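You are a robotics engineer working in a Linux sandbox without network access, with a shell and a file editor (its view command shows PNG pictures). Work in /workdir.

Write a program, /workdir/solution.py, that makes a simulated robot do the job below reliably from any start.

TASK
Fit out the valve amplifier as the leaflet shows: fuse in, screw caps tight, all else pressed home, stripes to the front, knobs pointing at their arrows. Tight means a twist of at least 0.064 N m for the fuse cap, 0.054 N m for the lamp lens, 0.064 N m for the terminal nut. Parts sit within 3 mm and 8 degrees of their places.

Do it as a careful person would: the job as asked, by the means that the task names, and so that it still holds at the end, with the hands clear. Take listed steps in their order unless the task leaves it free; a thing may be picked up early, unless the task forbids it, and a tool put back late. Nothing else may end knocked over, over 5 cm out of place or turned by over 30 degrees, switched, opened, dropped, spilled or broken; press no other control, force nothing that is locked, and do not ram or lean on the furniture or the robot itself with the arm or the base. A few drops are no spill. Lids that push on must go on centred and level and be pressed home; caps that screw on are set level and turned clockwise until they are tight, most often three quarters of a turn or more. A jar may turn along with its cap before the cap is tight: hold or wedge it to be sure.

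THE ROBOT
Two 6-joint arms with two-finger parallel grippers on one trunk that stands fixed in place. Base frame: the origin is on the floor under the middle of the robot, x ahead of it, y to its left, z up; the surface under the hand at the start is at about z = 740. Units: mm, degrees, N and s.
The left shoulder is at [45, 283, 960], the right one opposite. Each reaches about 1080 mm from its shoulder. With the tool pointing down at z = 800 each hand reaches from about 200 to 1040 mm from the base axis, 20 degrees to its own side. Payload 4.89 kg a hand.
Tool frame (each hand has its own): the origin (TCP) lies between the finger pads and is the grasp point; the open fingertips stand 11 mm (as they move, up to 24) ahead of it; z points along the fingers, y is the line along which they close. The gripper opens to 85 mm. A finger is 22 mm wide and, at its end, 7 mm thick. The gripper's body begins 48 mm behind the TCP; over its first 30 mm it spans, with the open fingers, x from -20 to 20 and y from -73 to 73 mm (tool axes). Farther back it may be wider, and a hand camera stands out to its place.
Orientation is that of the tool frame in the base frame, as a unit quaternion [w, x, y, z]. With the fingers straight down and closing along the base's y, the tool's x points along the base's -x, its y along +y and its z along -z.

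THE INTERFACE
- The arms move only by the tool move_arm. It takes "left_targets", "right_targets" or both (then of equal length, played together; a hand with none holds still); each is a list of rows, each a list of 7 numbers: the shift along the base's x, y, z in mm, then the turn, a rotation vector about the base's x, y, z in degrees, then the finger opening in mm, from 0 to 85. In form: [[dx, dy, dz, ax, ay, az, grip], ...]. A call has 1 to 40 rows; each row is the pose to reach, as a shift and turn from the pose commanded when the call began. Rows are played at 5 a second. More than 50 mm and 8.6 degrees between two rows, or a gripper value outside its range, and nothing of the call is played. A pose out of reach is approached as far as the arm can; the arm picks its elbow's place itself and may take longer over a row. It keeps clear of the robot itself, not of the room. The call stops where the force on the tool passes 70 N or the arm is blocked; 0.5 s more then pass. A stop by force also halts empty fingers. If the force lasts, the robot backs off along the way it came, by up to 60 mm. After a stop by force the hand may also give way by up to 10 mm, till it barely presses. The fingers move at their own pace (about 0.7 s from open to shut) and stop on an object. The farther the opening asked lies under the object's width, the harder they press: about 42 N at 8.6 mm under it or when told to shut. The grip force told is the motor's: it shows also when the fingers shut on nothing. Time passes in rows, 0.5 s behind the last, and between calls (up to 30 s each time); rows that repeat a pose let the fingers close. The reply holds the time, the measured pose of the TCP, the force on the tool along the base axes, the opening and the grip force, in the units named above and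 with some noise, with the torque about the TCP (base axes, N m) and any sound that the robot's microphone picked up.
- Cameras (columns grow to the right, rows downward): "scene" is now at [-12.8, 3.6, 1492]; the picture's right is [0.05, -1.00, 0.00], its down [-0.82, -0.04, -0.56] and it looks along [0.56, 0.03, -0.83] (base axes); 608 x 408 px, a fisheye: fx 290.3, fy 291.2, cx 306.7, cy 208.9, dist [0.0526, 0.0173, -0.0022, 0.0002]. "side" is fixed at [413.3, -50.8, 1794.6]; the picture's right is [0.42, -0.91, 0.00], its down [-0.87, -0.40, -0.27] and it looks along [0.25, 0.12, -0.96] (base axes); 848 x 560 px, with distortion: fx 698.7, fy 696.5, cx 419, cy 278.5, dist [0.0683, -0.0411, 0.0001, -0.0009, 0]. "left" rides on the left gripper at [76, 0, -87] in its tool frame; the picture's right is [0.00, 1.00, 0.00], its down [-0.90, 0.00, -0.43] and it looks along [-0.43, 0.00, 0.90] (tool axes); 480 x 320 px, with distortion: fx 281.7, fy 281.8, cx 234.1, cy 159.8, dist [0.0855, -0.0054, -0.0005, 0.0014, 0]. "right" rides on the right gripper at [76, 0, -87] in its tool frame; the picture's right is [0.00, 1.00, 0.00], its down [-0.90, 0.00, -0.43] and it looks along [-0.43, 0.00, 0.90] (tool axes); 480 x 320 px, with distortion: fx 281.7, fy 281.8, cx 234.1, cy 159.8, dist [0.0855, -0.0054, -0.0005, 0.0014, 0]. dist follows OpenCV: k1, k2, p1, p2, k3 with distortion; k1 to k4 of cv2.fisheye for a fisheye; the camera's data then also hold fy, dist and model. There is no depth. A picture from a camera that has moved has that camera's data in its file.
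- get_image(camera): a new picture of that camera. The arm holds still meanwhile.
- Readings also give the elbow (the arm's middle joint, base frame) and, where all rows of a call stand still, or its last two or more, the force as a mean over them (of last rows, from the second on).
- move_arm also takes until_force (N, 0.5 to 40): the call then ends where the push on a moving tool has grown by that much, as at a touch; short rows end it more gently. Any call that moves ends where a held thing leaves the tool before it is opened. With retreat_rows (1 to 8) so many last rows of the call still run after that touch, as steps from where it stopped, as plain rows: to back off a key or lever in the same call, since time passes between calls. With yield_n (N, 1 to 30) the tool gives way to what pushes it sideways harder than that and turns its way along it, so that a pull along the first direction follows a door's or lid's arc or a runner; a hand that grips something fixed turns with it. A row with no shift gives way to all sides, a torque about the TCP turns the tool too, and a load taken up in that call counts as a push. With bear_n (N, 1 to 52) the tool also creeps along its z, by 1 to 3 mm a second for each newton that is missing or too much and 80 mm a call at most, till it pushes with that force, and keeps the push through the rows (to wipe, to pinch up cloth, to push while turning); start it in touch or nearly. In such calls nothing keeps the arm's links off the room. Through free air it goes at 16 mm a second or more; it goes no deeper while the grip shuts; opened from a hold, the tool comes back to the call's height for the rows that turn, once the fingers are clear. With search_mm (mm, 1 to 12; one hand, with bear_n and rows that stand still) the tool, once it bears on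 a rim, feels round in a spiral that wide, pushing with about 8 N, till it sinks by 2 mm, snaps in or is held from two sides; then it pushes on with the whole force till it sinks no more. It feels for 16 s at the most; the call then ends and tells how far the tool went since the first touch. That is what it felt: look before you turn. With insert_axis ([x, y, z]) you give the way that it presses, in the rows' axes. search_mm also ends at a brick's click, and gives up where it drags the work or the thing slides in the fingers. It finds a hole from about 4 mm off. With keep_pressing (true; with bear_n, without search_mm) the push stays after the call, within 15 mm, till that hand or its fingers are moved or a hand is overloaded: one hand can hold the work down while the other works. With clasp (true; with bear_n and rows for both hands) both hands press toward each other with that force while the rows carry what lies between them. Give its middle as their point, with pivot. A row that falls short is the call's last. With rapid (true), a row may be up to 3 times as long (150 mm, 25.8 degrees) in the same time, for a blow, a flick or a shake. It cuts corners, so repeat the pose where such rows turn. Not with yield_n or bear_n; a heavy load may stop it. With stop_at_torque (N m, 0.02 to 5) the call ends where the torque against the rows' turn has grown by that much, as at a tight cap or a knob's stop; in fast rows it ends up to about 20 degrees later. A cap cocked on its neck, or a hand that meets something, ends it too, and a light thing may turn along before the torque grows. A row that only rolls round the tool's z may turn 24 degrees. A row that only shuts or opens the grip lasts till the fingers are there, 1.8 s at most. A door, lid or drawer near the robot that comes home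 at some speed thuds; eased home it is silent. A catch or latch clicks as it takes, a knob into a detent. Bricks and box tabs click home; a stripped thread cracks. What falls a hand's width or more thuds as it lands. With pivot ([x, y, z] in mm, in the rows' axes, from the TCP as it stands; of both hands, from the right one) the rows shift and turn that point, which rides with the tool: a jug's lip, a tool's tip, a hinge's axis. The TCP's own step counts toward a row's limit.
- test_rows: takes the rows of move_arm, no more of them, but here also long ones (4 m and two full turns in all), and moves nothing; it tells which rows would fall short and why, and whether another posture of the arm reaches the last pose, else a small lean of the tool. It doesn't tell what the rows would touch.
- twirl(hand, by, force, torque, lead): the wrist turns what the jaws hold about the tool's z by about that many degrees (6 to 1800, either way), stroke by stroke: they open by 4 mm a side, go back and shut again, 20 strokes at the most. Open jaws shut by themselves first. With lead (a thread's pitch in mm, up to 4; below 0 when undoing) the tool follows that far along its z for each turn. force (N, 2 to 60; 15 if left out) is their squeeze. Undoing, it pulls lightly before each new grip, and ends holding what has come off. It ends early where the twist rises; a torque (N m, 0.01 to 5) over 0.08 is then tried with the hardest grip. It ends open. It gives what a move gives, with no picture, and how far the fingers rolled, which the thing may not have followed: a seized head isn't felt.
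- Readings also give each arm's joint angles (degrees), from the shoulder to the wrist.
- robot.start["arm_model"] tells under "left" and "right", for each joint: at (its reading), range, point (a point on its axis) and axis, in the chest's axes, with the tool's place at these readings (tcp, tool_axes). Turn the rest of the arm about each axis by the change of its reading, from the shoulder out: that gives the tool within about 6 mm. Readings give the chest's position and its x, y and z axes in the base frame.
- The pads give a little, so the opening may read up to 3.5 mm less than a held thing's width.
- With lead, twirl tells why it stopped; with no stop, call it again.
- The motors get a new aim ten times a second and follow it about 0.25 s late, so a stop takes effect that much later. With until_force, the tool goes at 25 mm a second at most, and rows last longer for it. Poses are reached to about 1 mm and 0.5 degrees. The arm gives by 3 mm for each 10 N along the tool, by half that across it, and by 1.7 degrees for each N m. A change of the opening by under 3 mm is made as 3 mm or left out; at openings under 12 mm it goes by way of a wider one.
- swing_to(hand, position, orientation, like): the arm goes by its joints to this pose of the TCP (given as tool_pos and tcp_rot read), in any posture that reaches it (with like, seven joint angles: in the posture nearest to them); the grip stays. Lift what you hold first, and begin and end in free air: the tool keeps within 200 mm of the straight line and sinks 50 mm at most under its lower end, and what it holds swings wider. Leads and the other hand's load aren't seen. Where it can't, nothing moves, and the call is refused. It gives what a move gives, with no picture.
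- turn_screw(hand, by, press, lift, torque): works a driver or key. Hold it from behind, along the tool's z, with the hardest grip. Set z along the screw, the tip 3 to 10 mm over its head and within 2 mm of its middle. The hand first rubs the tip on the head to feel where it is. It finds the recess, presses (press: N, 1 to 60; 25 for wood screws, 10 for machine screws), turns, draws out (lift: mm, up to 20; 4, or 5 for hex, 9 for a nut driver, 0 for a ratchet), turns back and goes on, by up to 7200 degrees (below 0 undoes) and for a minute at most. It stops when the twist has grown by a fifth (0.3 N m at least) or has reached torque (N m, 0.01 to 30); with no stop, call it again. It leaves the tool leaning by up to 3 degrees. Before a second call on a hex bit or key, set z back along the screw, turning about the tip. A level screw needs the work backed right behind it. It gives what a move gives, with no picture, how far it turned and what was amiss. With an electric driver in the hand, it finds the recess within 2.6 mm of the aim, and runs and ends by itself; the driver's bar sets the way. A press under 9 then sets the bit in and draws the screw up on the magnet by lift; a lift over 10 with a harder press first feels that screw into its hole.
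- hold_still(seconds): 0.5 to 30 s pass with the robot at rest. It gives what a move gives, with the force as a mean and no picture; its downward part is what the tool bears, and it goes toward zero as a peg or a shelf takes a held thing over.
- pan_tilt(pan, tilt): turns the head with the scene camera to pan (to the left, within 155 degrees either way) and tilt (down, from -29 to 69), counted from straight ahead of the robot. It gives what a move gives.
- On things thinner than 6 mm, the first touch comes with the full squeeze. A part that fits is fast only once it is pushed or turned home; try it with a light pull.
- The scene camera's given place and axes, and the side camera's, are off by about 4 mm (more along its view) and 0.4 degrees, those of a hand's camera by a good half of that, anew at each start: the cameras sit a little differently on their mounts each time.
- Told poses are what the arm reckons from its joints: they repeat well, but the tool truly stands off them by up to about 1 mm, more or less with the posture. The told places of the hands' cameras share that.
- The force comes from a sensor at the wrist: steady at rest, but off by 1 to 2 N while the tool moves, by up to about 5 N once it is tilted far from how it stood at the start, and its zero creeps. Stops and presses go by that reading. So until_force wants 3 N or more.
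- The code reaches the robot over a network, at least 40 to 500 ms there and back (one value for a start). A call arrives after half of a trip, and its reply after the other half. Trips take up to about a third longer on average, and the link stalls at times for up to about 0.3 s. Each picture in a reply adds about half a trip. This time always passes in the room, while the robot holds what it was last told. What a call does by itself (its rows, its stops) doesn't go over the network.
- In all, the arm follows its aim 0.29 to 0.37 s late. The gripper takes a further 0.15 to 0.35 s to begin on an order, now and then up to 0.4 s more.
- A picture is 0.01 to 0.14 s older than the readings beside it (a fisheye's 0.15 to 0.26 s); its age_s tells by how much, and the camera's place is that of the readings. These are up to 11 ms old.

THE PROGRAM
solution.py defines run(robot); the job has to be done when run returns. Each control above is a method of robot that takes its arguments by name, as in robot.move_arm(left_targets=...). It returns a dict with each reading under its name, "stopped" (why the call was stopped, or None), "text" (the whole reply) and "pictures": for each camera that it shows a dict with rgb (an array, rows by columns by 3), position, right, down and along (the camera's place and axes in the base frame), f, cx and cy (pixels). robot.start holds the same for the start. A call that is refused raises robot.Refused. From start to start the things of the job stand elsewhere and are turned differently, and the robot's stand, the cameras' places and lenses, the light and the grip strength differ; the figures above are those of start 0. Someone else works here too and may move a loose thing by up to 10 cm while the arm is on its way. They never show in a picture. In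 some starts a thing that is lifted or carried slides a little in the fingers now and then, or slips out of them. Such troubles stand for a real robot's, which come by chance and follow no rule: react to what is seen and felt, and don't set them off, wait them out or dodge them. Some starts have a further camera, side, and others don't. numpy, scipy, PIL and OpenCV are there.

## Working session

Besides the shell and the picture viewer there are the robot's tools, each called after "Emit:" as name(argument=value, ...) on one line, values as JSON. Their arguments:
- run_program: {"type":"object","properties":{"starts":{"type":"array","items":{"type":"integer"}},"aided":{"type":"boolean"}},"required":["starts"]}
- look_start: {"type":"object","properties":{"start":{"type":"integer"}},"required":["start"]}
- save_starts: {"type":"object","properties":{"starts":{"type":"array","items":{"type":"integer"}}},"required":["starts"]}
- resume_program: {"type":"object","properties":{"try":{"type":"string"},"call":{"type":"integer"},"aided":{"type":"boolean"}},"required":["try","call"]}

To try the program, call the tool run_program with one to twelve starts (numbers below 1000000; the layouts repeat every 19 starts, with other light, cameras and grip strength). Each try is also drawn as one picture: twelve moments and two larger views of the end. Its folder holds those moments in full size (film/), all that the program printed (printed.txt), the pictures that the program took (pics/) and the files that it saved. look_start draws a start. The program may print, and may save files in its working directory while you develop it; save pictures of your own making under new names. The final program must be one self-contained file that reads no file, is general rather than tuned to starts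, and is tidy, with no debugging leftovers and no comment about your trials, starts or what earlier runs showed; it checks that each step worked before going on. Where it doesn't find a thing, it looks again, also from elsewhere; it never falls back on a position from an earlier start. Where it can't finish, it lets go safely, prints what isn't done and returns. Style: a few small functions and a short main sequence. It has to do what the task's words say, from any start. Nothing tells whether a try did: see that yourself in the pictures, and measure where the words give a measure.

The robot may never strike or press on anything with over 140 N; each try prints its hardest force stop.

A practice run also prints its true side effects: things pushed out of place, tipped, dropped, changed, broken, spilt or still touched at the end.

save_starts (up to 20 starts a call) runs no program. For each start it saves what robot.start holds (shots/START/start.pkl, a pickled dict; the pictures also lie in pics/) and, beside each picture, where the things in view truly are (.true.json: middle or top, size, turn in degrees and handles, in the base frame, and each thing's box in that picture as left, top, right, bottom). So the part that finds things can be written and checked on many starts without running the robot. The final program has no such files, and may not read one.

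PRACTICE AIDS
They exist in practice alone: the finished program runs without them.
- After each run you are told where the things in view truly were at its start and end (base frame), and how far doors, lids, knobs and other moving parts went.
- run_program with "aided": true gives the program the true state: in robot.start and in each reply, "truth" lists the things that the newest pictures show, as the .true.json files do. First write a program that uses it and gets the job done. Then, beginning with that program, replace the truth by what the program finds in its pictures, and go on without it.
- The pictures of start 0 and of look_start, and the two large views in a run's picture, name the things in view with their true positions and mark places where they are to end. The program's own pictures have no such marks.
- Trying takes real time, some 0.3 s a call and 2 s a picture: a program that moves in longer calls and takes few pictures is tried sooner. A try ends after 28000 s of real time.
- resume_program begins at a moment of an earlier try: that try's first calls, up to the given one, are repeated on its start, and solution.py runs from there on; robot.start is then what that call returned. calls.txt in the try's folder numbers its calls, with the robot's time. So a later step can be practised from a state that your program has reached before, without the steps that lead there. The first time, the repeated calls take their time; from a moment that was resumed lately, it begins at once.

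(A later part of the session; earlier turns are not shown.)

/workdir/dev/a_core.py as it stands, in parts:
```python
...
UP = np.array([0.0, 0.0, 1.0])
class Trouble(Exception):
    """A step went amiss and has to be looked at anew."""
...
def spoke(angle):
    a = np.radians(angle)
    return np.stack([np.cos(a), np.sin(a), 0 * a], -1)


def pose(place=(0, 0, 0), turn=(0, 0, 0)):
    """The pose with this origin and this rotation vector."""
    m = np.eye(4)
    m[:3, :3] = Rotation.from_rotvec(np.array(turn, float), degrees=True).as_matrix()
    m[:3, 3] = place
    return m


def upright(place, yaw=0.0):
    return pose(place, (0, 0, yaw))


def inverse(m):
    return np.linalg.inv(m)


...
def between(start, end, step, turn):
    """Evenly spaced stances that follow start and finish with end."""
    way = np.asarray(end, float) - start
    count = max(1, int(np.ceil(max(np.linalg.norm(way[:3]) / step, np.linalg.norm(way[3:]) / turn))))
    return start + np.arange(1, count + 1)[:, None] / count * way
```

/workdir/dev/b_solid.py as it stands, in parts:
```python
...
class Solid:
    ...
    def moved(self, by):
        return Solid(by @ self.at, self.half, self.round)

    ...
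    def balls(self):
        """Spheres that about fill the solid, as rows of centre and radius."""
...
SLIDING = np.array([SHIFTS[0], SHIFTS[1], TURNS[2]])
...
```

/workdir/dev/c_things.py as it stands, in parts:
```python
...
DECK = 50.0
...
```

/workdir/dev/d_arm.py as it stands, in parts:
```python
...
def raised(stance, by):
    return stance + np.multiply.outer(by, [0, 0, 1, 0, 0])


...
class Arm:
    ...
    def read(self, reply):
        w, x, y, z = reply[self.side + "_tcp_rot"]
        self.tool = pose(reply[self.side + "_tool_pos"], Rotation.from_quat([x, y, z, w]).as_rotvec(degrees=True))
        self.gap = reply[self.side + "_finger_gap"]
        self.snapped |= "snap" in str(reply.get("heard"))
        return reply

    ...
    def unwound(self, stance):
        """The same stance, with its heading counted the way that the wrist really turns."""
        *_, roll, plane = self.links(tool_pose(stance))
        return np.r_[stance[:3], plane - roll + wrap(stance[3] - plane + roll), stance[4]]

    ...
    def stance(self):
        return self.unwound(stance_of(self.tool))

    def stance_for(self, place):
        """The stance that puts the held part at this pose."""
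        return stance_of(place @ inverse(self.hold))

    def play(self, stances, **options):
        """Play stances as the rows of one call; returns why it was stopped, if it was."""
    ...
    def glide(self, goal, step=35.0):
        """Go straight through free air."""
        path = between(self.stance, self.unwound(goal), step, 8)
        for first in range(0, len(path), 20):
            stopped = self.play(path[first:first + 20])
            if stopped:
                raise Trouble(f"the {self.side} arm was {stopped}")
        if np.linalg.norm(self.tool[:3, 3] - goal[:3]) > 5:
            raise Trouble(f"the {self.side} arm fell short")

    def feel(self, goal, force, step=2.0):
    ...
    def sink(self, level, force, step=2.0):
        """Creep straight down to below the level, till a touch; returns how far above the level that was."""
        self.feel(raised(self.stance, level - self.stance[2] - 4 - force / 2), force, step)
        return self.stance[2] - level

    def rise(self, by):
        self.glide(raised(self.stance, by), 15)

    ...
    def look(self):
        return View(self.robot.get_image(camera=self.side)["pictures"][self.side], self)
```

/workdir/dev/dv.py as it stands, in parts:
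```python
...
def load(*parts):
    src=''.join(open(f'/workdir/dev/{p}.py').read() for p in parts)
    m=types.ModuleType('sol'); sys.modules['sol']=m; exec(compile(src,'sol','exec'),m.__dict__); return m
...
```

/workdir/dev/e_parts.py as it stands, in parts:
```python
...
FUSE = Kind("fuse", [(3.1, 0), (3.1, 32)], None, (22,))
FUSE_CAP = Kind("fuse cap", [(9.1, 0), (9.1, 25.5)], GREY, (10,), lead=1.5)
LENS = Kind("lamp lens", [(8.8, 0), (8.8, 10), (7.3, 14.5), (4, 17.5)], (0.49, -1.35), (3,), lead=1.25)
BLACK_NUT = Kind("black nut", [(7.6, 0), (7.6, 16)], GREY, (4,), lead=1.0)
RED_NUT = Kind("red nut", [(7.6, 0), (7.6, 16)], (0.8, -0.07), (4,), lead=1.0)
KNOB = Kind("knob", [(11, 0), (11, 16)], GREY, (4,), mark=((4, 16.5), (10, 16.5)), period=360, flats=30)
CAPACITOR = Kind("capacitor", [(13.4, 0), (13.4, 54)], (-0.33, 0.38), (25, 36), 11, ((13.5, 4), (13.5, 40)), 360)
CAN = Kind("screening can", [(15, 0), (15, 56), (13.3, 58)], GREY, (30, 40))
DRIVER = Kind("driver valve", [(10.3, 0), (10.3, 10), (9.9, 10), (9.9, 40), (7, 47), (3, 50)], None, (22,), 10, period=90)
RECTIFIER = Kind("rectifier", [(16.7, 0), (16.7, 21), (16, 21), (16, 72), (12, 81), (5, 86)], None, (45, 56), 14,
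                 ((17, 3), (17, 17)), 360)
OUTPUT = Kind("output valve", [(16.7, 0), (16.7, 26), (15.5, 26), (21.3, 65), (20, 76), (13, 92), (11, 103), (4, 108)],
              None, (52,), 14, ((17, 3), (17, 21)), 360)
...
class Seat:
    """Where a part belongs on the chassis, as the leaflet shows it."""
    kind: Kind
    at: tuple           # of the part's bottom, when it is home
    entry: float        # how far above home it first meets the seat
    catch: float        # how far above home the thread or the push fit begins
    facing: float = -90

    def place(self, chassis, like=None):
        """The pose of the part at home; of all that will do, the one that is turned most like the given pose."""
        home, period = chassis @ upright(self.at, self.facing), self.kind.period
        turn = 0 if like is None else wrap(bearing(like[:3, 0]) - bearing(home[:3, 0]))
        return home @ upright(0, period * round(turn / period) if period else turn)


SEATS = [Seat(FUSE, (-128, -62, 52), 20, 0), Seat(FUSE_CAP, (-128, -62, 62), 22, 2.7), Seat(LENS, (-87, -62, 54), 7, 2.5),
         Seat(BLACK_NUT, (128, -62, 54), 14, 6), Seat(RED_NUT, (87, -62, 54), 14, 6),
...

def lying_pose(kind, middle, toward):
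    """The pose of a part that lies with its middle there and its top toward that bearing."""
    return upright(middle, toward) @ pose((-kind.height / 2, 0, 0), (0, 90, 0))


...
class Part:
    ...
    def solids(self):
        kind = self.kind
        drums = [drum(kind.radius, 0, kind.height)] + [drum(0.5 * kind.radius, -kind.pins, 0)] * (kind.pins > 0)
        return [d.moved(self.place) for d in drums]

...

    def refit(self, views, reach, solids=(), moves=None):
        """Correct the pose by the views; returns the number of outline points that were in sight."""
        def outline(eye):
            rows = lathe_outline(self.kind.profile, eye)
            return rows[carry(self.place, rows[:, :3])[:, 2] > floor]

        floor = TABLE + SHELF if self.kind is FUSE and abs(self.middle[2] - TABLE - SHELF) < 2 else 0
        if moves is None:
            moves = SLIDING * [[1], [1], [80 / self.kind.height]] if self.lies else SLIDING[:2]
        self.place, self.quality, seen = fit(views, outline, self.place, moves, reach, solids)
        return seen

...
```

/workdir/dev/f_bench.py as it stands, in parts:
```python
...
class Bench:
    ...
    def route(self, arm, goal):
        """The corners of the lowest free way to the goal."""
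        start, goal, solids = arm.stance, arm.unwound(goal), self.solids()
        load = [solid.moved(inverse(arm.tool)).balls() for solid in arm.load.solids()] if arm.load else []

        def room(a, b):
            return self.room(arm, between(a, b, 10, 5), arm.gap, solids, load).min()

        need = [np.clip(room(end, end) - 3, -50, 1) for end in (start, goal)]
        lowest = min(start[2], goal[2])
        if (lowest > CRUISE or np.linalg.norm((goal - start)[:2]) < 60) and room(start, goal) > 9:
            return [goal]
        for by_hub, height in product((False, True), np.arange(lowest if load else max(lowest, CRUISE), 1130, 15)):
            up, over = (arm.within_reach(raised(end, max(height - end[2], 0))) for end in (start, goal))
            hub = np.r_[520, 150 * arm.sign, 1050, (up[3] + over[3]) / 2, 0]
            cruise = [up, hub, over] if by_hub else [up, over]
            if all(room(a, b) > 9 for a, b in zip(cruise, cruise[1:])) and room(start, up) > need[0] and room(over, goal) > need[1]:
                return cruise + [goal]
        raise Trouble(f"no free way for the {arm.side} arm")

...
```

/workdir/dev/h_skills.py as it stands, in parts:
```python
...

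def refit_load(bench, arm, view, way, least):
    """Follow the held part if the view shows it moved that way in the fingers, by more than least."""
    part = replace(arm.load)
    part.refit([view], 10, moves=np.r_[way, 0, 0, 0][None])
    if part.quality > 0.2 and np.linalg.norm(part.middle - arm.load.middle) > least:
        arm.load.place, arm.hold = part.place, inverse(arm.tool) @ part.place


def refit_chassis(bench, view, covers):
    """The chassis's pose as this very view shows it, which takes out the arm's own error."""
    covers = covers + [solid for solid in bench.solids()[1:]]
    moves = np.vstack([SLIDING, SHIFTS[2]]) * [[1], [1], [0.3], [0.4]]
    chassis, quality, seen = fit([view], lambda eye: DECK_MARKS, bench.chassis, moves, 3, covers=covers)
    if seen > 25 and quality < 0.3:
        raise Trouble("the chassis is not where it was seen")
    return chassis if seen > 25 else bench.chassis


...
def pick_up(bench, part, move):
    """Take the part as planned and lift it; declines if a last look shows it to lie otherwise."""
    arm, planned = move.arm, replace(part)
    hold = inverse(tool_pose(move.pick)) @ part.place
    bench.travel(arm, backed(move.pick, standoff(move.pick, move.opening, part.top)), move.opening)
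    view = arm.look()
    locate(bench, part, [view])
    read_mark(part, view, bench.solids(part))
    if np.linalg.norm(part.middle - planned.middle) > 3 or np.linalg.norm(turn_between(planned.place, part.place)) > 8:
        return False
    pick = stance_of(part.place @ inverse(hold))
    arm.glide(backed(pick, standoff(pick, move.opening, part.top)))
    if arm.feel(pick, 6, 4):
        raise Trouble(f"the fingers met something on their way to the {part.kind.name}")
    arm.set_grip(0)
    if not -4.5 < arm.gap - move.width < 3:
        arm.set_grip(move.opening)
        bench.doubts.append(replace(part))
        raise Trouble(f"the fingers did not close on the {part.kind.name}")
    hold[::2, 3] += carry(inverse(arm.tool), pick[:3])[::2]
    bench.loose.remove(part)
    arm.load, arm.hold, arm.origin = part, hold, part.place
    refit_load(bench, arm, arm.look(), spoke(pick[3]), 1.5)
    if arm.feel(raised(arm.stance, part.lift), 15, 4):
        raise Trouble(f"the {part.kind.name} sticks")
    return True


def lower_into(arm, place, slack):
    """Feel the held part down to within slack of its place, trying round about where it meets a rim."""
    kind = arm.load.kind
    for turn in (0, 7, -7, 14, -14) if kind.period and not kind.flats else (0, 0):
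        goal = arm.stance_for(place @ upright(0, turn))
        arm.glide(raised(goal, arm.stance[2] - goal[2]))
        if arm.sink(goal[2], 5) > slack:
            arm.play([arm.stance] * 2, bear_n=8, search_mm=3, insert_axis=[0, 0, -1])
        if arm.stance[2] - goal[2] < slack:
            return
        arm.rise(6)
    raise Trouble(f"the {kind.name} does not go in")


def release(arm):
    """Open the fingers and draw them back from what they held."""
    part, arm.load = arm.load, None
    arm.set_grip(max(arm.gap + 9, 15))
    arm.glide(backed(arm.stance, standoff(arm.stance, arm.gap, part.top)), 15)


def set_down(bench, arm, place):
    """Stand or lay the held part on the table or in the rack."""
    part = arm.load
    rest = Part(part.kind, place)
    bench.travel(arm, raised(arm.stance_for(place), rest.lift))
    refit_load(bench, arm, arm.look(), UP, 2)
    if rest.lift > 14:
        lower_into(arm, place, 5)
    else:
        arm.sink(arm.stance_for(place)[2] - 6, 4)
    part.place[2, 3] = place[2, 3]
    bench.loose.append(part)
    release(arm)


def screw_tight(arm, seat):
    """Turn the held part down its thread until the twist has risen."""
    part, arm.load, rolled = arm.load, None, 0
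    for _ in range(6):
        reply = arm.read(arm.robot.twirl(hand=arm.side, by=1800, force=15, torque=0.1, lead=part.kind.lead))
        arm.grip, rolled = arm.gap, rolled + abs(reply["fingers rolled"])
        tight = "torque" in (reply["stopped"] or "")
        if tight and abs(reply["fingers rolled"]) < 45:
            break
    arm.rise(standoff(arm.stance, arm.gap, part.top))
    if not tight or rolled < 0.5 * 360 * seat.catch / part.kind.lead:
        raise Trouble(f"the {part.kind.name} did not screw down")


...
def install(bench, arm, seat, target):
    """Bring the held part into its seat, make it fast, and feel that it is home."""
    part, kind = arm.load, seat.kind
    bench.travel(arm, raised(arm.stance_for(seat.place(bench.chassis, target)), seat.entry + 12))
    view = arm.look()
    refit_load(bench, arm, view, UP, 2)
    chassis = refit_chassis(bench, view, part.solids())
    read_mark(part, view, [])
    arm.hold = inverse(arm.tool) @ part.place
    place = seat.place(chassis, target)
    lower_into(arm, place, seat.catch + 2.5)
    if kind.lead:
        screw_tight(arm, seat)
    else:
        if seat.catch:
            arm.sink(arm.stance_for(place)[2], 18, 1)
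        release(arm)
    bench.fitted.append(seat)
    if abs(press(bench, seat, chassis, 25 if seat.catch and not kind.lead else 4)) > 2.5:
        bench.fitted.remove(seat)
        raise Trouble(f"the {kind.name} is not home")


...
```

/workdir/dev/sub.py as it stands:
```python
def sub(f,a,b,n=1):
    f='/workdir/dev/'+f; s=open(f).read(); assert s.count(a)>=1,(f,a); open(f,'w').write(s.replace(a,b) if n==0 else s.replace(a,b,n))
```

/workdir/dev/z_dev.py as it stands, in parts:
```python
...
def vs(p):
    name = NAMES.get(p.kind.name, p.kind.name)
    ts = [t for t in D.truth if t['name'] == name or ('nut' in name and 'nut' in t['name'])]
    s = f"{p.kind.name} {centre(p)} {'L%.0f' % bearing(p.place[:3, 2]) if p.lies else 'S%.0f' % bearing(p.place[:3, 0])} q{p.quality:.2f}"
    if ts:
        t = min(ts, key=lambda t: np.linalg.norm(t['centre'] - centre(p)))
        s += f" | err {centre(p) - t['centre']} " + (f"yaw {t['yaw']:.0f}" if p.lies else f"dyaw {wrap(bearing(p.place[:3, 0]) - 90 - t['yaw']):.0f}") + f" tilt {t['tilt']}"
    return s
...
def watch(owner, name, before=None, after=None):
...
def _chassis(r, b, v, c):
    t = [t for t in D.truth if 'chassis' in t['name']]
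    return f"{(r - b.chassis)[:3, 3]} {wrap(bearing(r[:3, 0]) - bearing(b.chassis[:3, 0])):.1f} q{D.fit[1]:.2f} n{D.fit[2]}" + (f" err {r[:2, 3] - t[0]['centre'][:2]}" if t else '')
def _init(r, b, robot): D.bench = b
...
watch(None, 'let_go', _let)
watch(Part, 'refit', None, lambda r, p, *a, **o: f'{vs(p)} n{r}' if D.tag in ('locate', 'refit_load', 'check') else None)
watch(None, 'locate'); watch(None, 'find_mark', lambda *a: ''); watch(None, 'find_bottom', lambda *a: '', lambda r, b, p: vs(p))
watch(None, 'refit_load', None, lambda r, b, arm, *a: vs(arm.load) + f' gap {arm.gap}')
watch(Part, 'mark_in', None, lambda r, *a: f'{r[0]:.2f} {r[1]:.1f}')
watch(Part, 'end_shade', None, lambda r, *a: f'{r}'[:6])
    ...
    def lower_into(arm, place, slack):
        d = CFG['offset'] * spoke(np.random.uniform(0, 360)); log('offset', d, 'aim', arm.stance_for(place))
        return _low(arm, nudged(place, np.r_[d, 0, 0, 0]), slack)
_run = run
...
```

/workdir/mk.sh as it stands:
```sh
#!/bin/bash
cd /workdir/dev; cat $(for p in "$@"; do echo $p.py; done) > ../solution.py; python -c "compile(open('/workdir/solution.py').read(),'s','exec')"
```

View /workdir/pics/a.png

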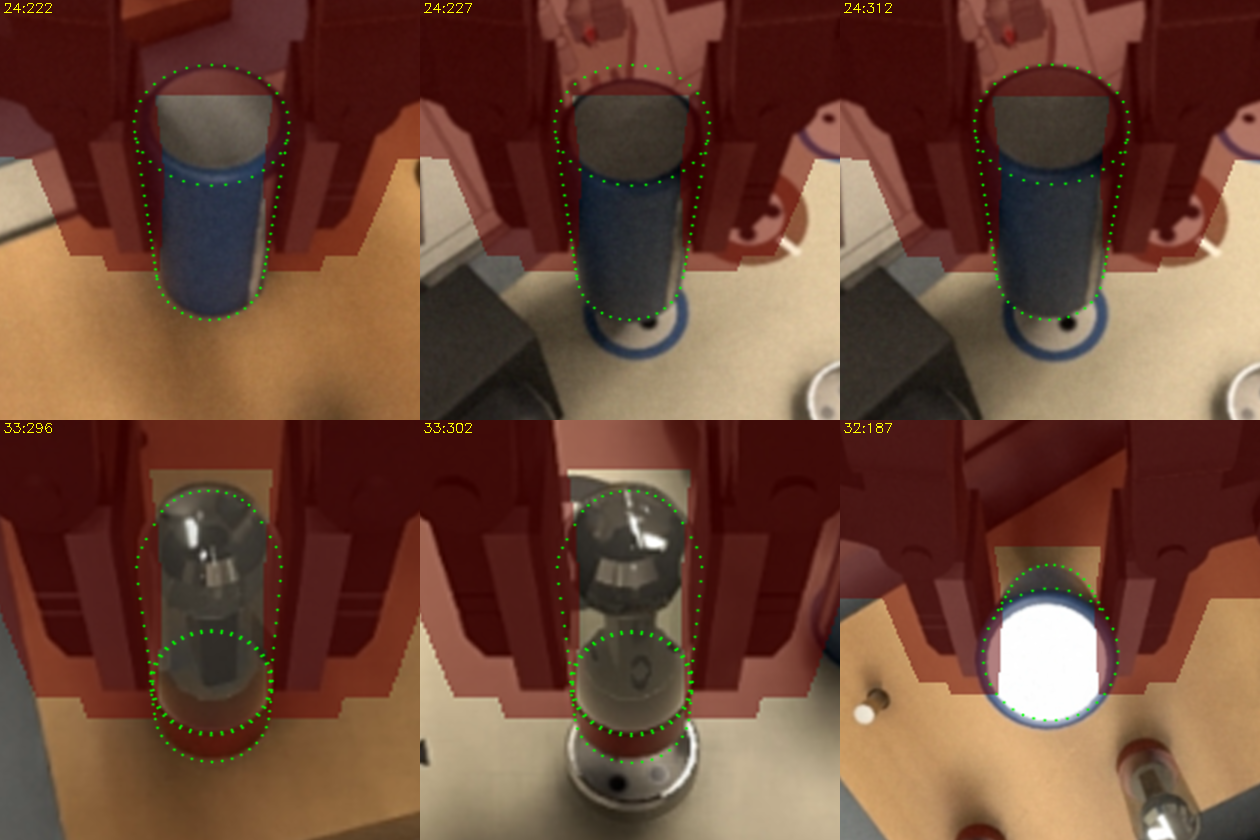

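```bash
cd /workdir/dev; python - <<'E'
from sub import sub
s=open('e_parts.py').read()
a=s.index('    entry: float '); b=s.index('    def place(self, chassis, like')
s=s[:a]+'''    entry: float        # how far above home it first meets the seat
    slack: float        # how near to home it comes under a light push once it has entered
    turns: float = 0    # of its thread
    facing: float = -90

    @property
    def snaps(self):
        return not self.turns and self.kind is not FUSE

'''+s[b:]
a=s.index('SEATS = ['); b=s.index('def lying_pose')
s=s[:a]+'''SEATS = [Seat(FUSE, (-128, -62, 52), 20, 9), Seat(FUSE_CAP, (-128, -62, 62), 22, 5, 1.8), Seat(LENS, (-87, -62, 54), 7, 4.7, 2),
         Seat(BLACK_NUT, (128, -62, 54), 14, 8, 6), Seat(RED_NUT, (87, -62, 54), 14, 8, 6),
         *(Seat(KNOB, (x, -62, 52), 12, 7, facing=90) for x in (-42, 0, 42)),
         *(Seat(CAPACITOR, (x, 58, DECK), 11, 8) for x in (-48, 48)),
         *(Seat(DRIVER, (x, -3, DECK), 10, 7.5) for x in (-29, 29)),
         *(Seat(CAN, (x, -3, DECK), 50, 4.2) for x in (-29, 29)),
         Seat(RECTIFIER, (0, 58, DECK), 14, 9), *(Seat(OUTPUT, (x, -3, DECK), 14, 9) for x in (-88, 88))]


'''+s[b:]
s=s.replace('''    def refit(self, views, reach, solids=(), moves=None):''','''    def refit(self, views, reach, solids=()):''')
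s=s.replace('''        if moves is None:
            moves = SLIDING''','''        moves = SLIDING''')
open('e_parts.py','w').write(s)
s=open('h_skills.py').read()
a=s.index('def refit_load'); b=s.index('def refit_chassis'); s=s[:a]+s[b:]
s=s.replace("    refit_load(bench, arm, arm.look(), spoke(pick[3]), 1.5)\n","").replace("    refit_load(bench, arm, arm.look(), UP, 2)\n","").replace("    refit_load(bench, arm, view, UP, 2)\n","")
a=s.index('def lower_into'); b=s.index('def release')
s=s[:a]+'''def lower_into(arm, place, slack, snaps=False):
    """Feel the held part down to within slack of its place, searching round where it meets a rim."""
    kind, hover = arm.load.kind, arm.stance[2]
    for turn, spread in [(0, 3), (0, 6)] + [(7, 3), (-7, 3)] * (snaps and kind.pins > 0):
        goal = arm.stance_for(place @ upright(0, turn))
        arm.glide(raised(goal, hover - goal[2]))
        arm.snapped = False
        if arm.sink(goal[2], 9 if snaps and kind.pins else 5) < slack or arm.search(spread):
            if snaps and not arm.snapped:
                arm.sink(goal[2], 18, 1)
            if arm.snapped or arm.stance[2] - goal[2] < slack or not kind.pins:
                return
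        arm.rise(hover - arm.stance[2])
    raise Trouble(f"the {kind.name} does not go in")


'''+s[b:]
s=s.replace('lower_into(arm, place, 5)','lower_into(arm, place, 7)')
s=s.replace('''    lower_into(arm, place, seat.catch + 2.5)
    if kind.lead:
        screw_tight(arm, seat)
    else:
        if seat.catch:
            arm.sink(arm.stance_for(place)[2], 18, 1)
        release(arm)
''','''    lower_into(arm, place, seat.slack, seat.snaps)
    if seat.turns:
        screw_tight(arm, seat)
    else:
        release(arm)
''').replace('25 if seat.catch and not kind.lead else 4','25 if seat.snaps else 4').replace('0.5 * 360 * seat.catch / part.kind.lead','0.5 * 360 * seat.turns')
s=s.replace('''    place = seat.place(chassis, target)
    lower_into(arm, place, seat.slack''','''    lower_into(arm, seat.place(chassis, target), seat.slack''')
open('h_skills.py','w').write(s)
sub('d_arm.py','''        path = between(self.stance, self.unwound(goal), step, 8)
        for first in range(0, len(path), 20):
            stopped = self.play(path[first:first + 20])
            if stopped:
                raise Trouble(f"the {self.side} arm was {stopped}")
        if np.linalg.norm(self.tool[:3, 3] - goal[:3]) > 5:
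            raise Trouble(f"the {self.side} arm fell short")
''','''        for allowed in (1.2, 4):
            path = between(self.stance, self.unwound(goal), step, 8)
            for first in range(0, len(path), 20):
                if stopped := self.play(path[first:first + 20]):
                    raise Trouble(f"the {self.side} arm was {stopped}")
            if np.linalg.norm(self.tool[:3, 3] - goal[:3]) < allowed:
                return
        raise Trouble(f"the {self.side} arm fell short")
''')
sub('d_arm.py','''    def rise(self, by):''','''    def search(self, spread):
        """Feel round in a spiral while bearing down; tells whether the held part found its way in."""
        return "sank" in (self.play([self.stance] * 2, bear_n=9, search_mm=spread, insert_axis=[0, 0, -1]) or "")

    def rise(self, by):''')
sub('f_bench.py','''        load = [solid.moved(inverse(arm.tool)).balls() for solid in arm.load.solids()] if arm.load else []
''','''        load = [solid.moved(inverse(arm.tool) @ pose(-sag * UP)).balls()
                for solid in (arm.load.solids() if arm.load else ()) for sag in (0, 8)]
''')
sub('z_dev.py',"watch(None, 'refit_load', None, lambda r, b, arm, *a: vs(arm.load) + f' gap {arm.gap}')\n","")
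sub('z_dev.py',"def lower_into(arm, place, slack):","def lower_into(arm, place, *a):")
sub('z_dev.py',"np.r_[d, 0, 0, 0]), slack)","np.r_[d, 0, 0, 0]), *a)")
sub('z_dev.py',"+ (f\" err {r[:2, 3] - t[0]['centre'][:2]}\" if t else '')","+ (f\" err {r[:2, 3] - t[0]['centre'][:2]}\" if t else '') + ' HELD ' + vs(v.arm.load) + f' gap {v.arm.gap}'")
sub('z_dev.py',"watch(Part, 'refit', None, lambda r, p, *a, **o: f'{vs(p)} n{r}' if","watch(Part, 'refit', None, lambda r, p, *a, **o: f'{vs(p)} n{r}' if")
E
echo '{"troubles":1,"offset":1.0,"seats":[8,9,10,11,12,13,14,15,16]}' > cfg.json; ../all.sh z_dev
```

```text
(no output)
```

Emit:
run_program(starts=[23,32,24,33], aided=true)

```text
start 23: the program ran to its end; ended at 860 s after 420 calls; force stops 0; side effects: none; picture: runs/023_start23/film.png
truly, at the start (base frame, mm): amplifier chassis middle [640.0, 95.0, 793.0], turned -90.0 degrees; cartridge fuse middle [496.0, 373.0, 760.0], turned 87.0 degrees; output valve middle [703.0, 295.0, 807.0], turned 87.0 degrees; output valve middle [706.0, 363.0, 807.0], turned 87.0 degrees; rectifier valve middle [633.0, 298.0, 796.0], turned 87.0 degrees; driver valve middle [493.0, 305.0, 780.0], turned 87.0 degrees; driver valve middle [563.0, 301.0, 780.0], turned 87.0 degrees; filter capacitor middle [413.0, 366.0, 754.0], turned 163.0 degrees; filter capacitor middle [473.0, 75.0, 754.0], turned -73.0 degrees; screening can middle [508.0, -114.0, 755.0], turned -87.0 degrees; screening can middle [443.0, -88.0, 755.0], turned -104.0 degrees; pointer knob middle [636.0, -97.0, 748.0], turned 56.0 degrees; pointer knob middle [696.0, -179.0, 748.0], turned -102.0 degrees; pointer knob middle [590.0, -136.0, 748.0], turned -106.0 degrees; fuse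 cap middle [499.0, -178.0, 753.0], turned -104.0 degrees; lamp lens middle [687.0, -137.0, 749.0], turned -94.0 degrees
truly, at the end (base frame, mm): amplifier chassis middle [640.0, 95.0, 793.0], turned -90.0 degrees; cartridge fuse middle [496.0, 373.0, 760.0], turned 87.0 degrees; output valve middle [703.0, 295.0, 807.0], turned 87.0 degrees; output valve middle [706.0, 363.0, 807.0], turned 87.0 degrees; rectifier valve middle [633.0, 298.0, 796.0], turned 87.0 degrees; driver valve middle [637.0, 123.0, 810.0], turned -180.0 degrees; driver valve middle [637.0, 66.0, 810.0], turned 0.0 degrees; filter capacitor middle [698.0, 143.0, 812.0], turned 90.0 degrees; filter capacitor middle [698.0, 47.0, 812.0], turned 90.0 degrees; screening can middle [454.0, -73.0, 769.0], turned -117.0 degrees; screening can middle [637.0, 124.0, 819.0], turned 112.0 degrees; pointer knob middle [636.0, -97.0, 748.0], turned 56.0 degrees; pointer knob middle [696.0, -179.0, 748.0], turned -102.0 degrees; pointer knob middle [590.0, -136.0, 748.0], turned -106.0 degrees; fuse cap middle [499.0, -178.0, 753.0], turned -104.0 degrees; lamp lens middle [687.0, -137.0, 749.0], turned -94.0 degrees
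Looking again: the screening can is not where it was seen.
Looking again: the left arm fell short.
dev stop

start 32: the program ran to its end; ended at 584 s after 322 calls; force stops 0; side effects: none; picture: runs/023_start32/film.png
truly, at the start (base frame, mm): amplifier chassis middle [740.0, 45.0, 793.0], turned -90.0 degrees; cartridge fuse middle [629.0, 325.0, 760.0], turned 91.0 degrees; output valve middle [839.0, 259.0, 807.0], turned 91.0 degrees; output valve middle [839.0, 327.0, 807.0], turned 91.0 degrees; rectifier valve middle [769.0, 258.0, 796.0], turned 91.0 degrees; driver valve middle [630.0, 257.0, 780.0], turned 91.0 degrees; driver valve middle [699.0, 258.0, 780.0], turned 91.0 degrees; filter capacitor middle [557.0, 135.0, 754.0], turned -102.0 degrees; filter capacitor middle [542.0, 311.0, 754.0], turned 122.0 degrees; screening can middle [624.0, -171.0, 755.0], turned -98.0 degrees; screening can middle [570.0, 43.0, 755.0], turned 143.0 degrees; pointer knob middle [743.0, -184.0, 748.0], turned -159.0 degrees; pointer knob middle [747.0, -231.0, 748.0], turned -83.0 degrees; pointer knob middle [578.0, -111.0, 748.0], turned -93.0 degrees; fuse cap middle [757.0, -141.0, 753.0], turned -121.0 degrees; lamp lens middle [802.0, -165.0, 749.0], turned -85.0 degrees
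truly, at the end (base frame, mm): amplifier chassis middle [740.0, 45.0, 793.0], turned -90.0 degrees; output valve middle [839.0, 259.0, 807.0], turned 91.0 degrees; output valve middle [839.0, 327.0, 807.0], turned 91.0 degrees; rectifier valve middle [769.0, 258.0, 796.0], turned 91.0 degrees; driver valve middle [737.0, 74.0, 810.0], turned -180.0 degrees; driver valve middle [738.0, 16.0, 810.0], turned 0.0 degrees; filter capacitor middle [798.0, -3.0, 812.0], turned 90.0 degrees; filter capacitor middle [798.0, 93.0, 812.0], turned 90.0 degrees; screening can middle [624.0, -171.0, 755.0], turned -98.0 degrees; screening can middle [542.0, 56.0, 769.0], turned 158.0 degrees; pointer knob middle [743.0, -184.0, 748.0], turned -159.0 degrees; pointer knob middle [747.0, -231.0, 748.0], turned -83.0 degrees; pointer knob middle [578.0, -111.0, 748.0], turned -93.0 degrees; fuse cap middle [757.0, -141.0, 753.0], turned -121.0 degrees; lamp lens middle [802.0, -165.0, 749.0], turned -85.0 degrees; terminal nut middle [691.0, -171.0, 748.0], turned -74.0 degrees
Looking again: no free way for the left arm.
Looking again: no free way for the left arm.
dev stop

start 24: the program ran to its end; ended at 470 s after 248 calls; force stops 0; side effects: none; picture: runs/023_start24/film.png
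truly, at the start (base frame, mm): amplifier chassis middle [690.0, 95.0, 793.0], turned -90.0 degrees; cartridge fuse middle [584.0, 384.0, 760.0], turned 90.0 degrees; output valve middle [794.0, 316.0, 807.0], turned 90.0 degrees; output valve middle [794.0, 384.0, 807.0], turned 90.0 degrees; rectifier valve middle [724.0, 316.0, 796.0], turned 90.0 degrees; driver valve middle [584.0, 316.0, 780.0], turned 90.0 degrees; driver valve middle [654.0, 316.0, 780.0], turned 90.0 degrees; filter capacitor middle [478.0, 327.0, 754.0], turned 27.0 degrees; filter capacitor middle [479.0, 191.0, 754.0], turned 43.0 degrees; screening can middle [629.0, -265.0, 755.0], turned 71.0 degrees; screening can middle [761.0, -130.0, 755.0], turned 87.0 degrees; pointer knob middle [699.0, -85.0, 748.0], turned -92.0 degrees; pointer knob middle [706.0, -152.0, 748.0], turned -92.0 degrees; pointer knob middle [664.0, -156.0, 748.0], turned -91.0 degrees; fuse cap middle [557.0, -191.0, 753.0], turned -99.0 degrees; lamp lens middle [616.0, -124.0, 749.0], turned -53.0 degrees
truly, at the end (base frame, mm): amplifier chassis middle [690.0, 95.0, 793.0], turned -90.0 degrees; cartridge fuse middle [584.0, 384.0, 760.0], turned 90.0 degrees; output valve middle [794.0, 316.0, 807.0], turned 90.0 degrees; output valve middle [794.0, 384.0, 807.0], turned 90.0 degrees; rectifier valve middle [724.0, 316.0, 796.0], turned 90.0 degrees; driver valve middle [584.0, 316.0, 780.0], turned 90.0 degrees; driver valve middle [654.0, 316.0, 780.0], turned 90.0 degrees; filter capacitor middle [473.0, 317.0, 754.0], turned -78.0 degrees; filter capacitor middle [479.0, 191.0, 754.0], turned 43.0 degrees; screening can middle [629.0, -265.0, 755.0], turned 71.0 degrees; screening can middle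 [761.0, -130.0, 755.0], turned 87.0 degrees; pointer knob middle [699.0, -85.0, 748.0], turned -92.0 degrees; pointer knob middle [706.0, -152.0, 748.0], turned -92.0 degrees; pointer knob middle [664.0, -156.0, 748.0], turned -91.0 degrees; fuse cap middle [557.0, -191.0, 753.0], turned -99.0 degrees; lamp lens middle [616.0, -124.0, 749.0], turned -53.0 degrees
Looking again: the right arm fell short.
Looking again: the right arm fell short.
dev stop

start 33: the program ran to its end; ended at 1013 s after 549 calls; force stops 0; side effects: va output1 is still touched; picture: runs/023_start33/film.png
truly, at the start (base frame, mm): amplifier chassis middle [711.0, 57.0, 793.0], turned 99.0 degrees; cartridge fuse middle [545.0, 334.0, 760.0], turned 90.0 degrees; output valve middle [755.0, 266.0, 807.0], turned 90.0 degrees; output valve middle [755.0, 334.0, 807.0], turned 90.0 degrees; rectifier valve middle [685.0, 266.0, 796.0], turned 90.0 degrees; driver valve middle [545.0, 266.0, 780.0], turned 90.0 degrees; driver valve middle [615.0, 266.0, 780.0], turned 90.0 degrees; filter capacitor middle [479.0, 98.0, 754.0], turned 22.0 degrees; filter capacitor middle [491.0, 233.0, 754.0], turned 24.0 degrees; screening can middle [618.0, -324.0, 755.0], turned -136.0 degrees; screening can middle [523.0, -133.0, 755.0], turned -123.0 degrees; pointer knob middle [809.0, -150.0, 748.0], turned -101.0 degrees; pointer knob middle [672.0, -196.0, 748.0], turned 175.0 degrees; pointer knob middle [676.0, -138.0, 748.0], turned -85.0 degrees; fuse cap middle [499.0, -227.0, 753.0], turned -63.0 degrees; lamp lens middle [526.0, -19.0, 749.0], turned -78.0 degrees
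truly, at the end (base frame, mm): amplifier chassis middle [711.0, 57.0, 793.0], turned 99.0 degrees; cartridge fuse middle [545.0, 334.0, 760.0], turned 90.0 degrees; output valve middle [755.0, 266.0, 807.0], turned 90.0 degrees; output valve middle [736.0, -34.0, 859.0], turned -81.0 degrees; rectifier valve middle [654.0, 48.0, 826.0], turned -81.0 degrees; driver valve middle [719.0, 29.0, 810.0], turned -81.0 degrees; driver valve middle [709.0, 86.0, 810.0], turned -171.0 degrees; filter capacitor middle [662.0, 0.0, 812.0], turned -81.0 degrees; filter capacitor middle [646.0, 95.0, 812.0], turned -81.0 degrees; screening can middle [709.0, 86.0, 819.0], turned -50.0 degrees; screening can middle [719.0, 29.0, 819.0], turned -51.0 degrees; pointer knob middle [809.0, -150.0, 748.0], turned -101.0 degrees; pointer knob middle [672.0, -196.0, 748.0], turned 175.0 degrees; pointer knob middle [676.0, -138.0, 748.0], turned -85.0 degrees; fuse cap middle [499.0, -227.0, 753.0], turned -63.0 degrees; lamp lens middle [526.0, -19.0, 749.0], turned -78.0 degrees
Looking again: the rectifier does not go in.
Looking again: the left arm fell short.
dev stop
```

```bash
cd /workdir; ls; ls dev; wc -l dev/[a-i]_*.py dev/z_dev.py; cat all.sh; ls runs | tail -20
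```

```text
all.sh
dev
lst.py
mk.sh
pics
runs
shots
solution.py
start0
a_core.py
b_solid.py
ba0.py
c_things.py
cal.pkl
cal2.pkl
cfg.json
cl.py
cloud19.npy
cloud21.npy
cloud25.npy
cloud35.npy
d_arm.py
dv.py
e_parts.py
exp_survey.py
f_bench.py
g0.py
g_plan.py
h_skills.py
i_main.py
lib0.py
mont.py
old_b.py
old_c.py
pk2png.py
sub.py
t1.py
t10.py
t11.py
t12.py
t13.py
t14.py
t15.py
t16.py
t17.py
t18.py
t19.py
t2.py
t20.py
t21.py
t22.py
t23.py
t24.py
t3.py
t4.py
t5.py
t6.py
t7.py
t8.py
t9.py
vw.py
x_a.py
x_b.py
x_c.py
x_d.py
x_e.py
x_f.py
x_g.py
x_h.py
x_i.py
x_lib.py
z_dev.py
   95 dev/a_core.py
  330 dev/b_solid.py
   52 dev/c_things.py
  136 dev/d_arm.py
  193 dev/e_parts.py
  216 dev/f_bench.py
  132 dev/g_plan.py
  219 dev/h_skills.py
   48 dev/i_main.py
  105 dev/z_dev.py
 1526 total
#!/bin/bash
/workdir/mk.sh a_core b_solid c_things d_arm e_parts f_bench g_plan h_skills i_main "$@"
017_start37
018_start19
018_start21
018_start25
018_start35
019_start23
020_start23
020_start24
020_start32
021_start23
021_start24
021_start32
022_start23
022_start24
022_start32
022_start33
023_start23
023_start24
023_start32
023_start33
```

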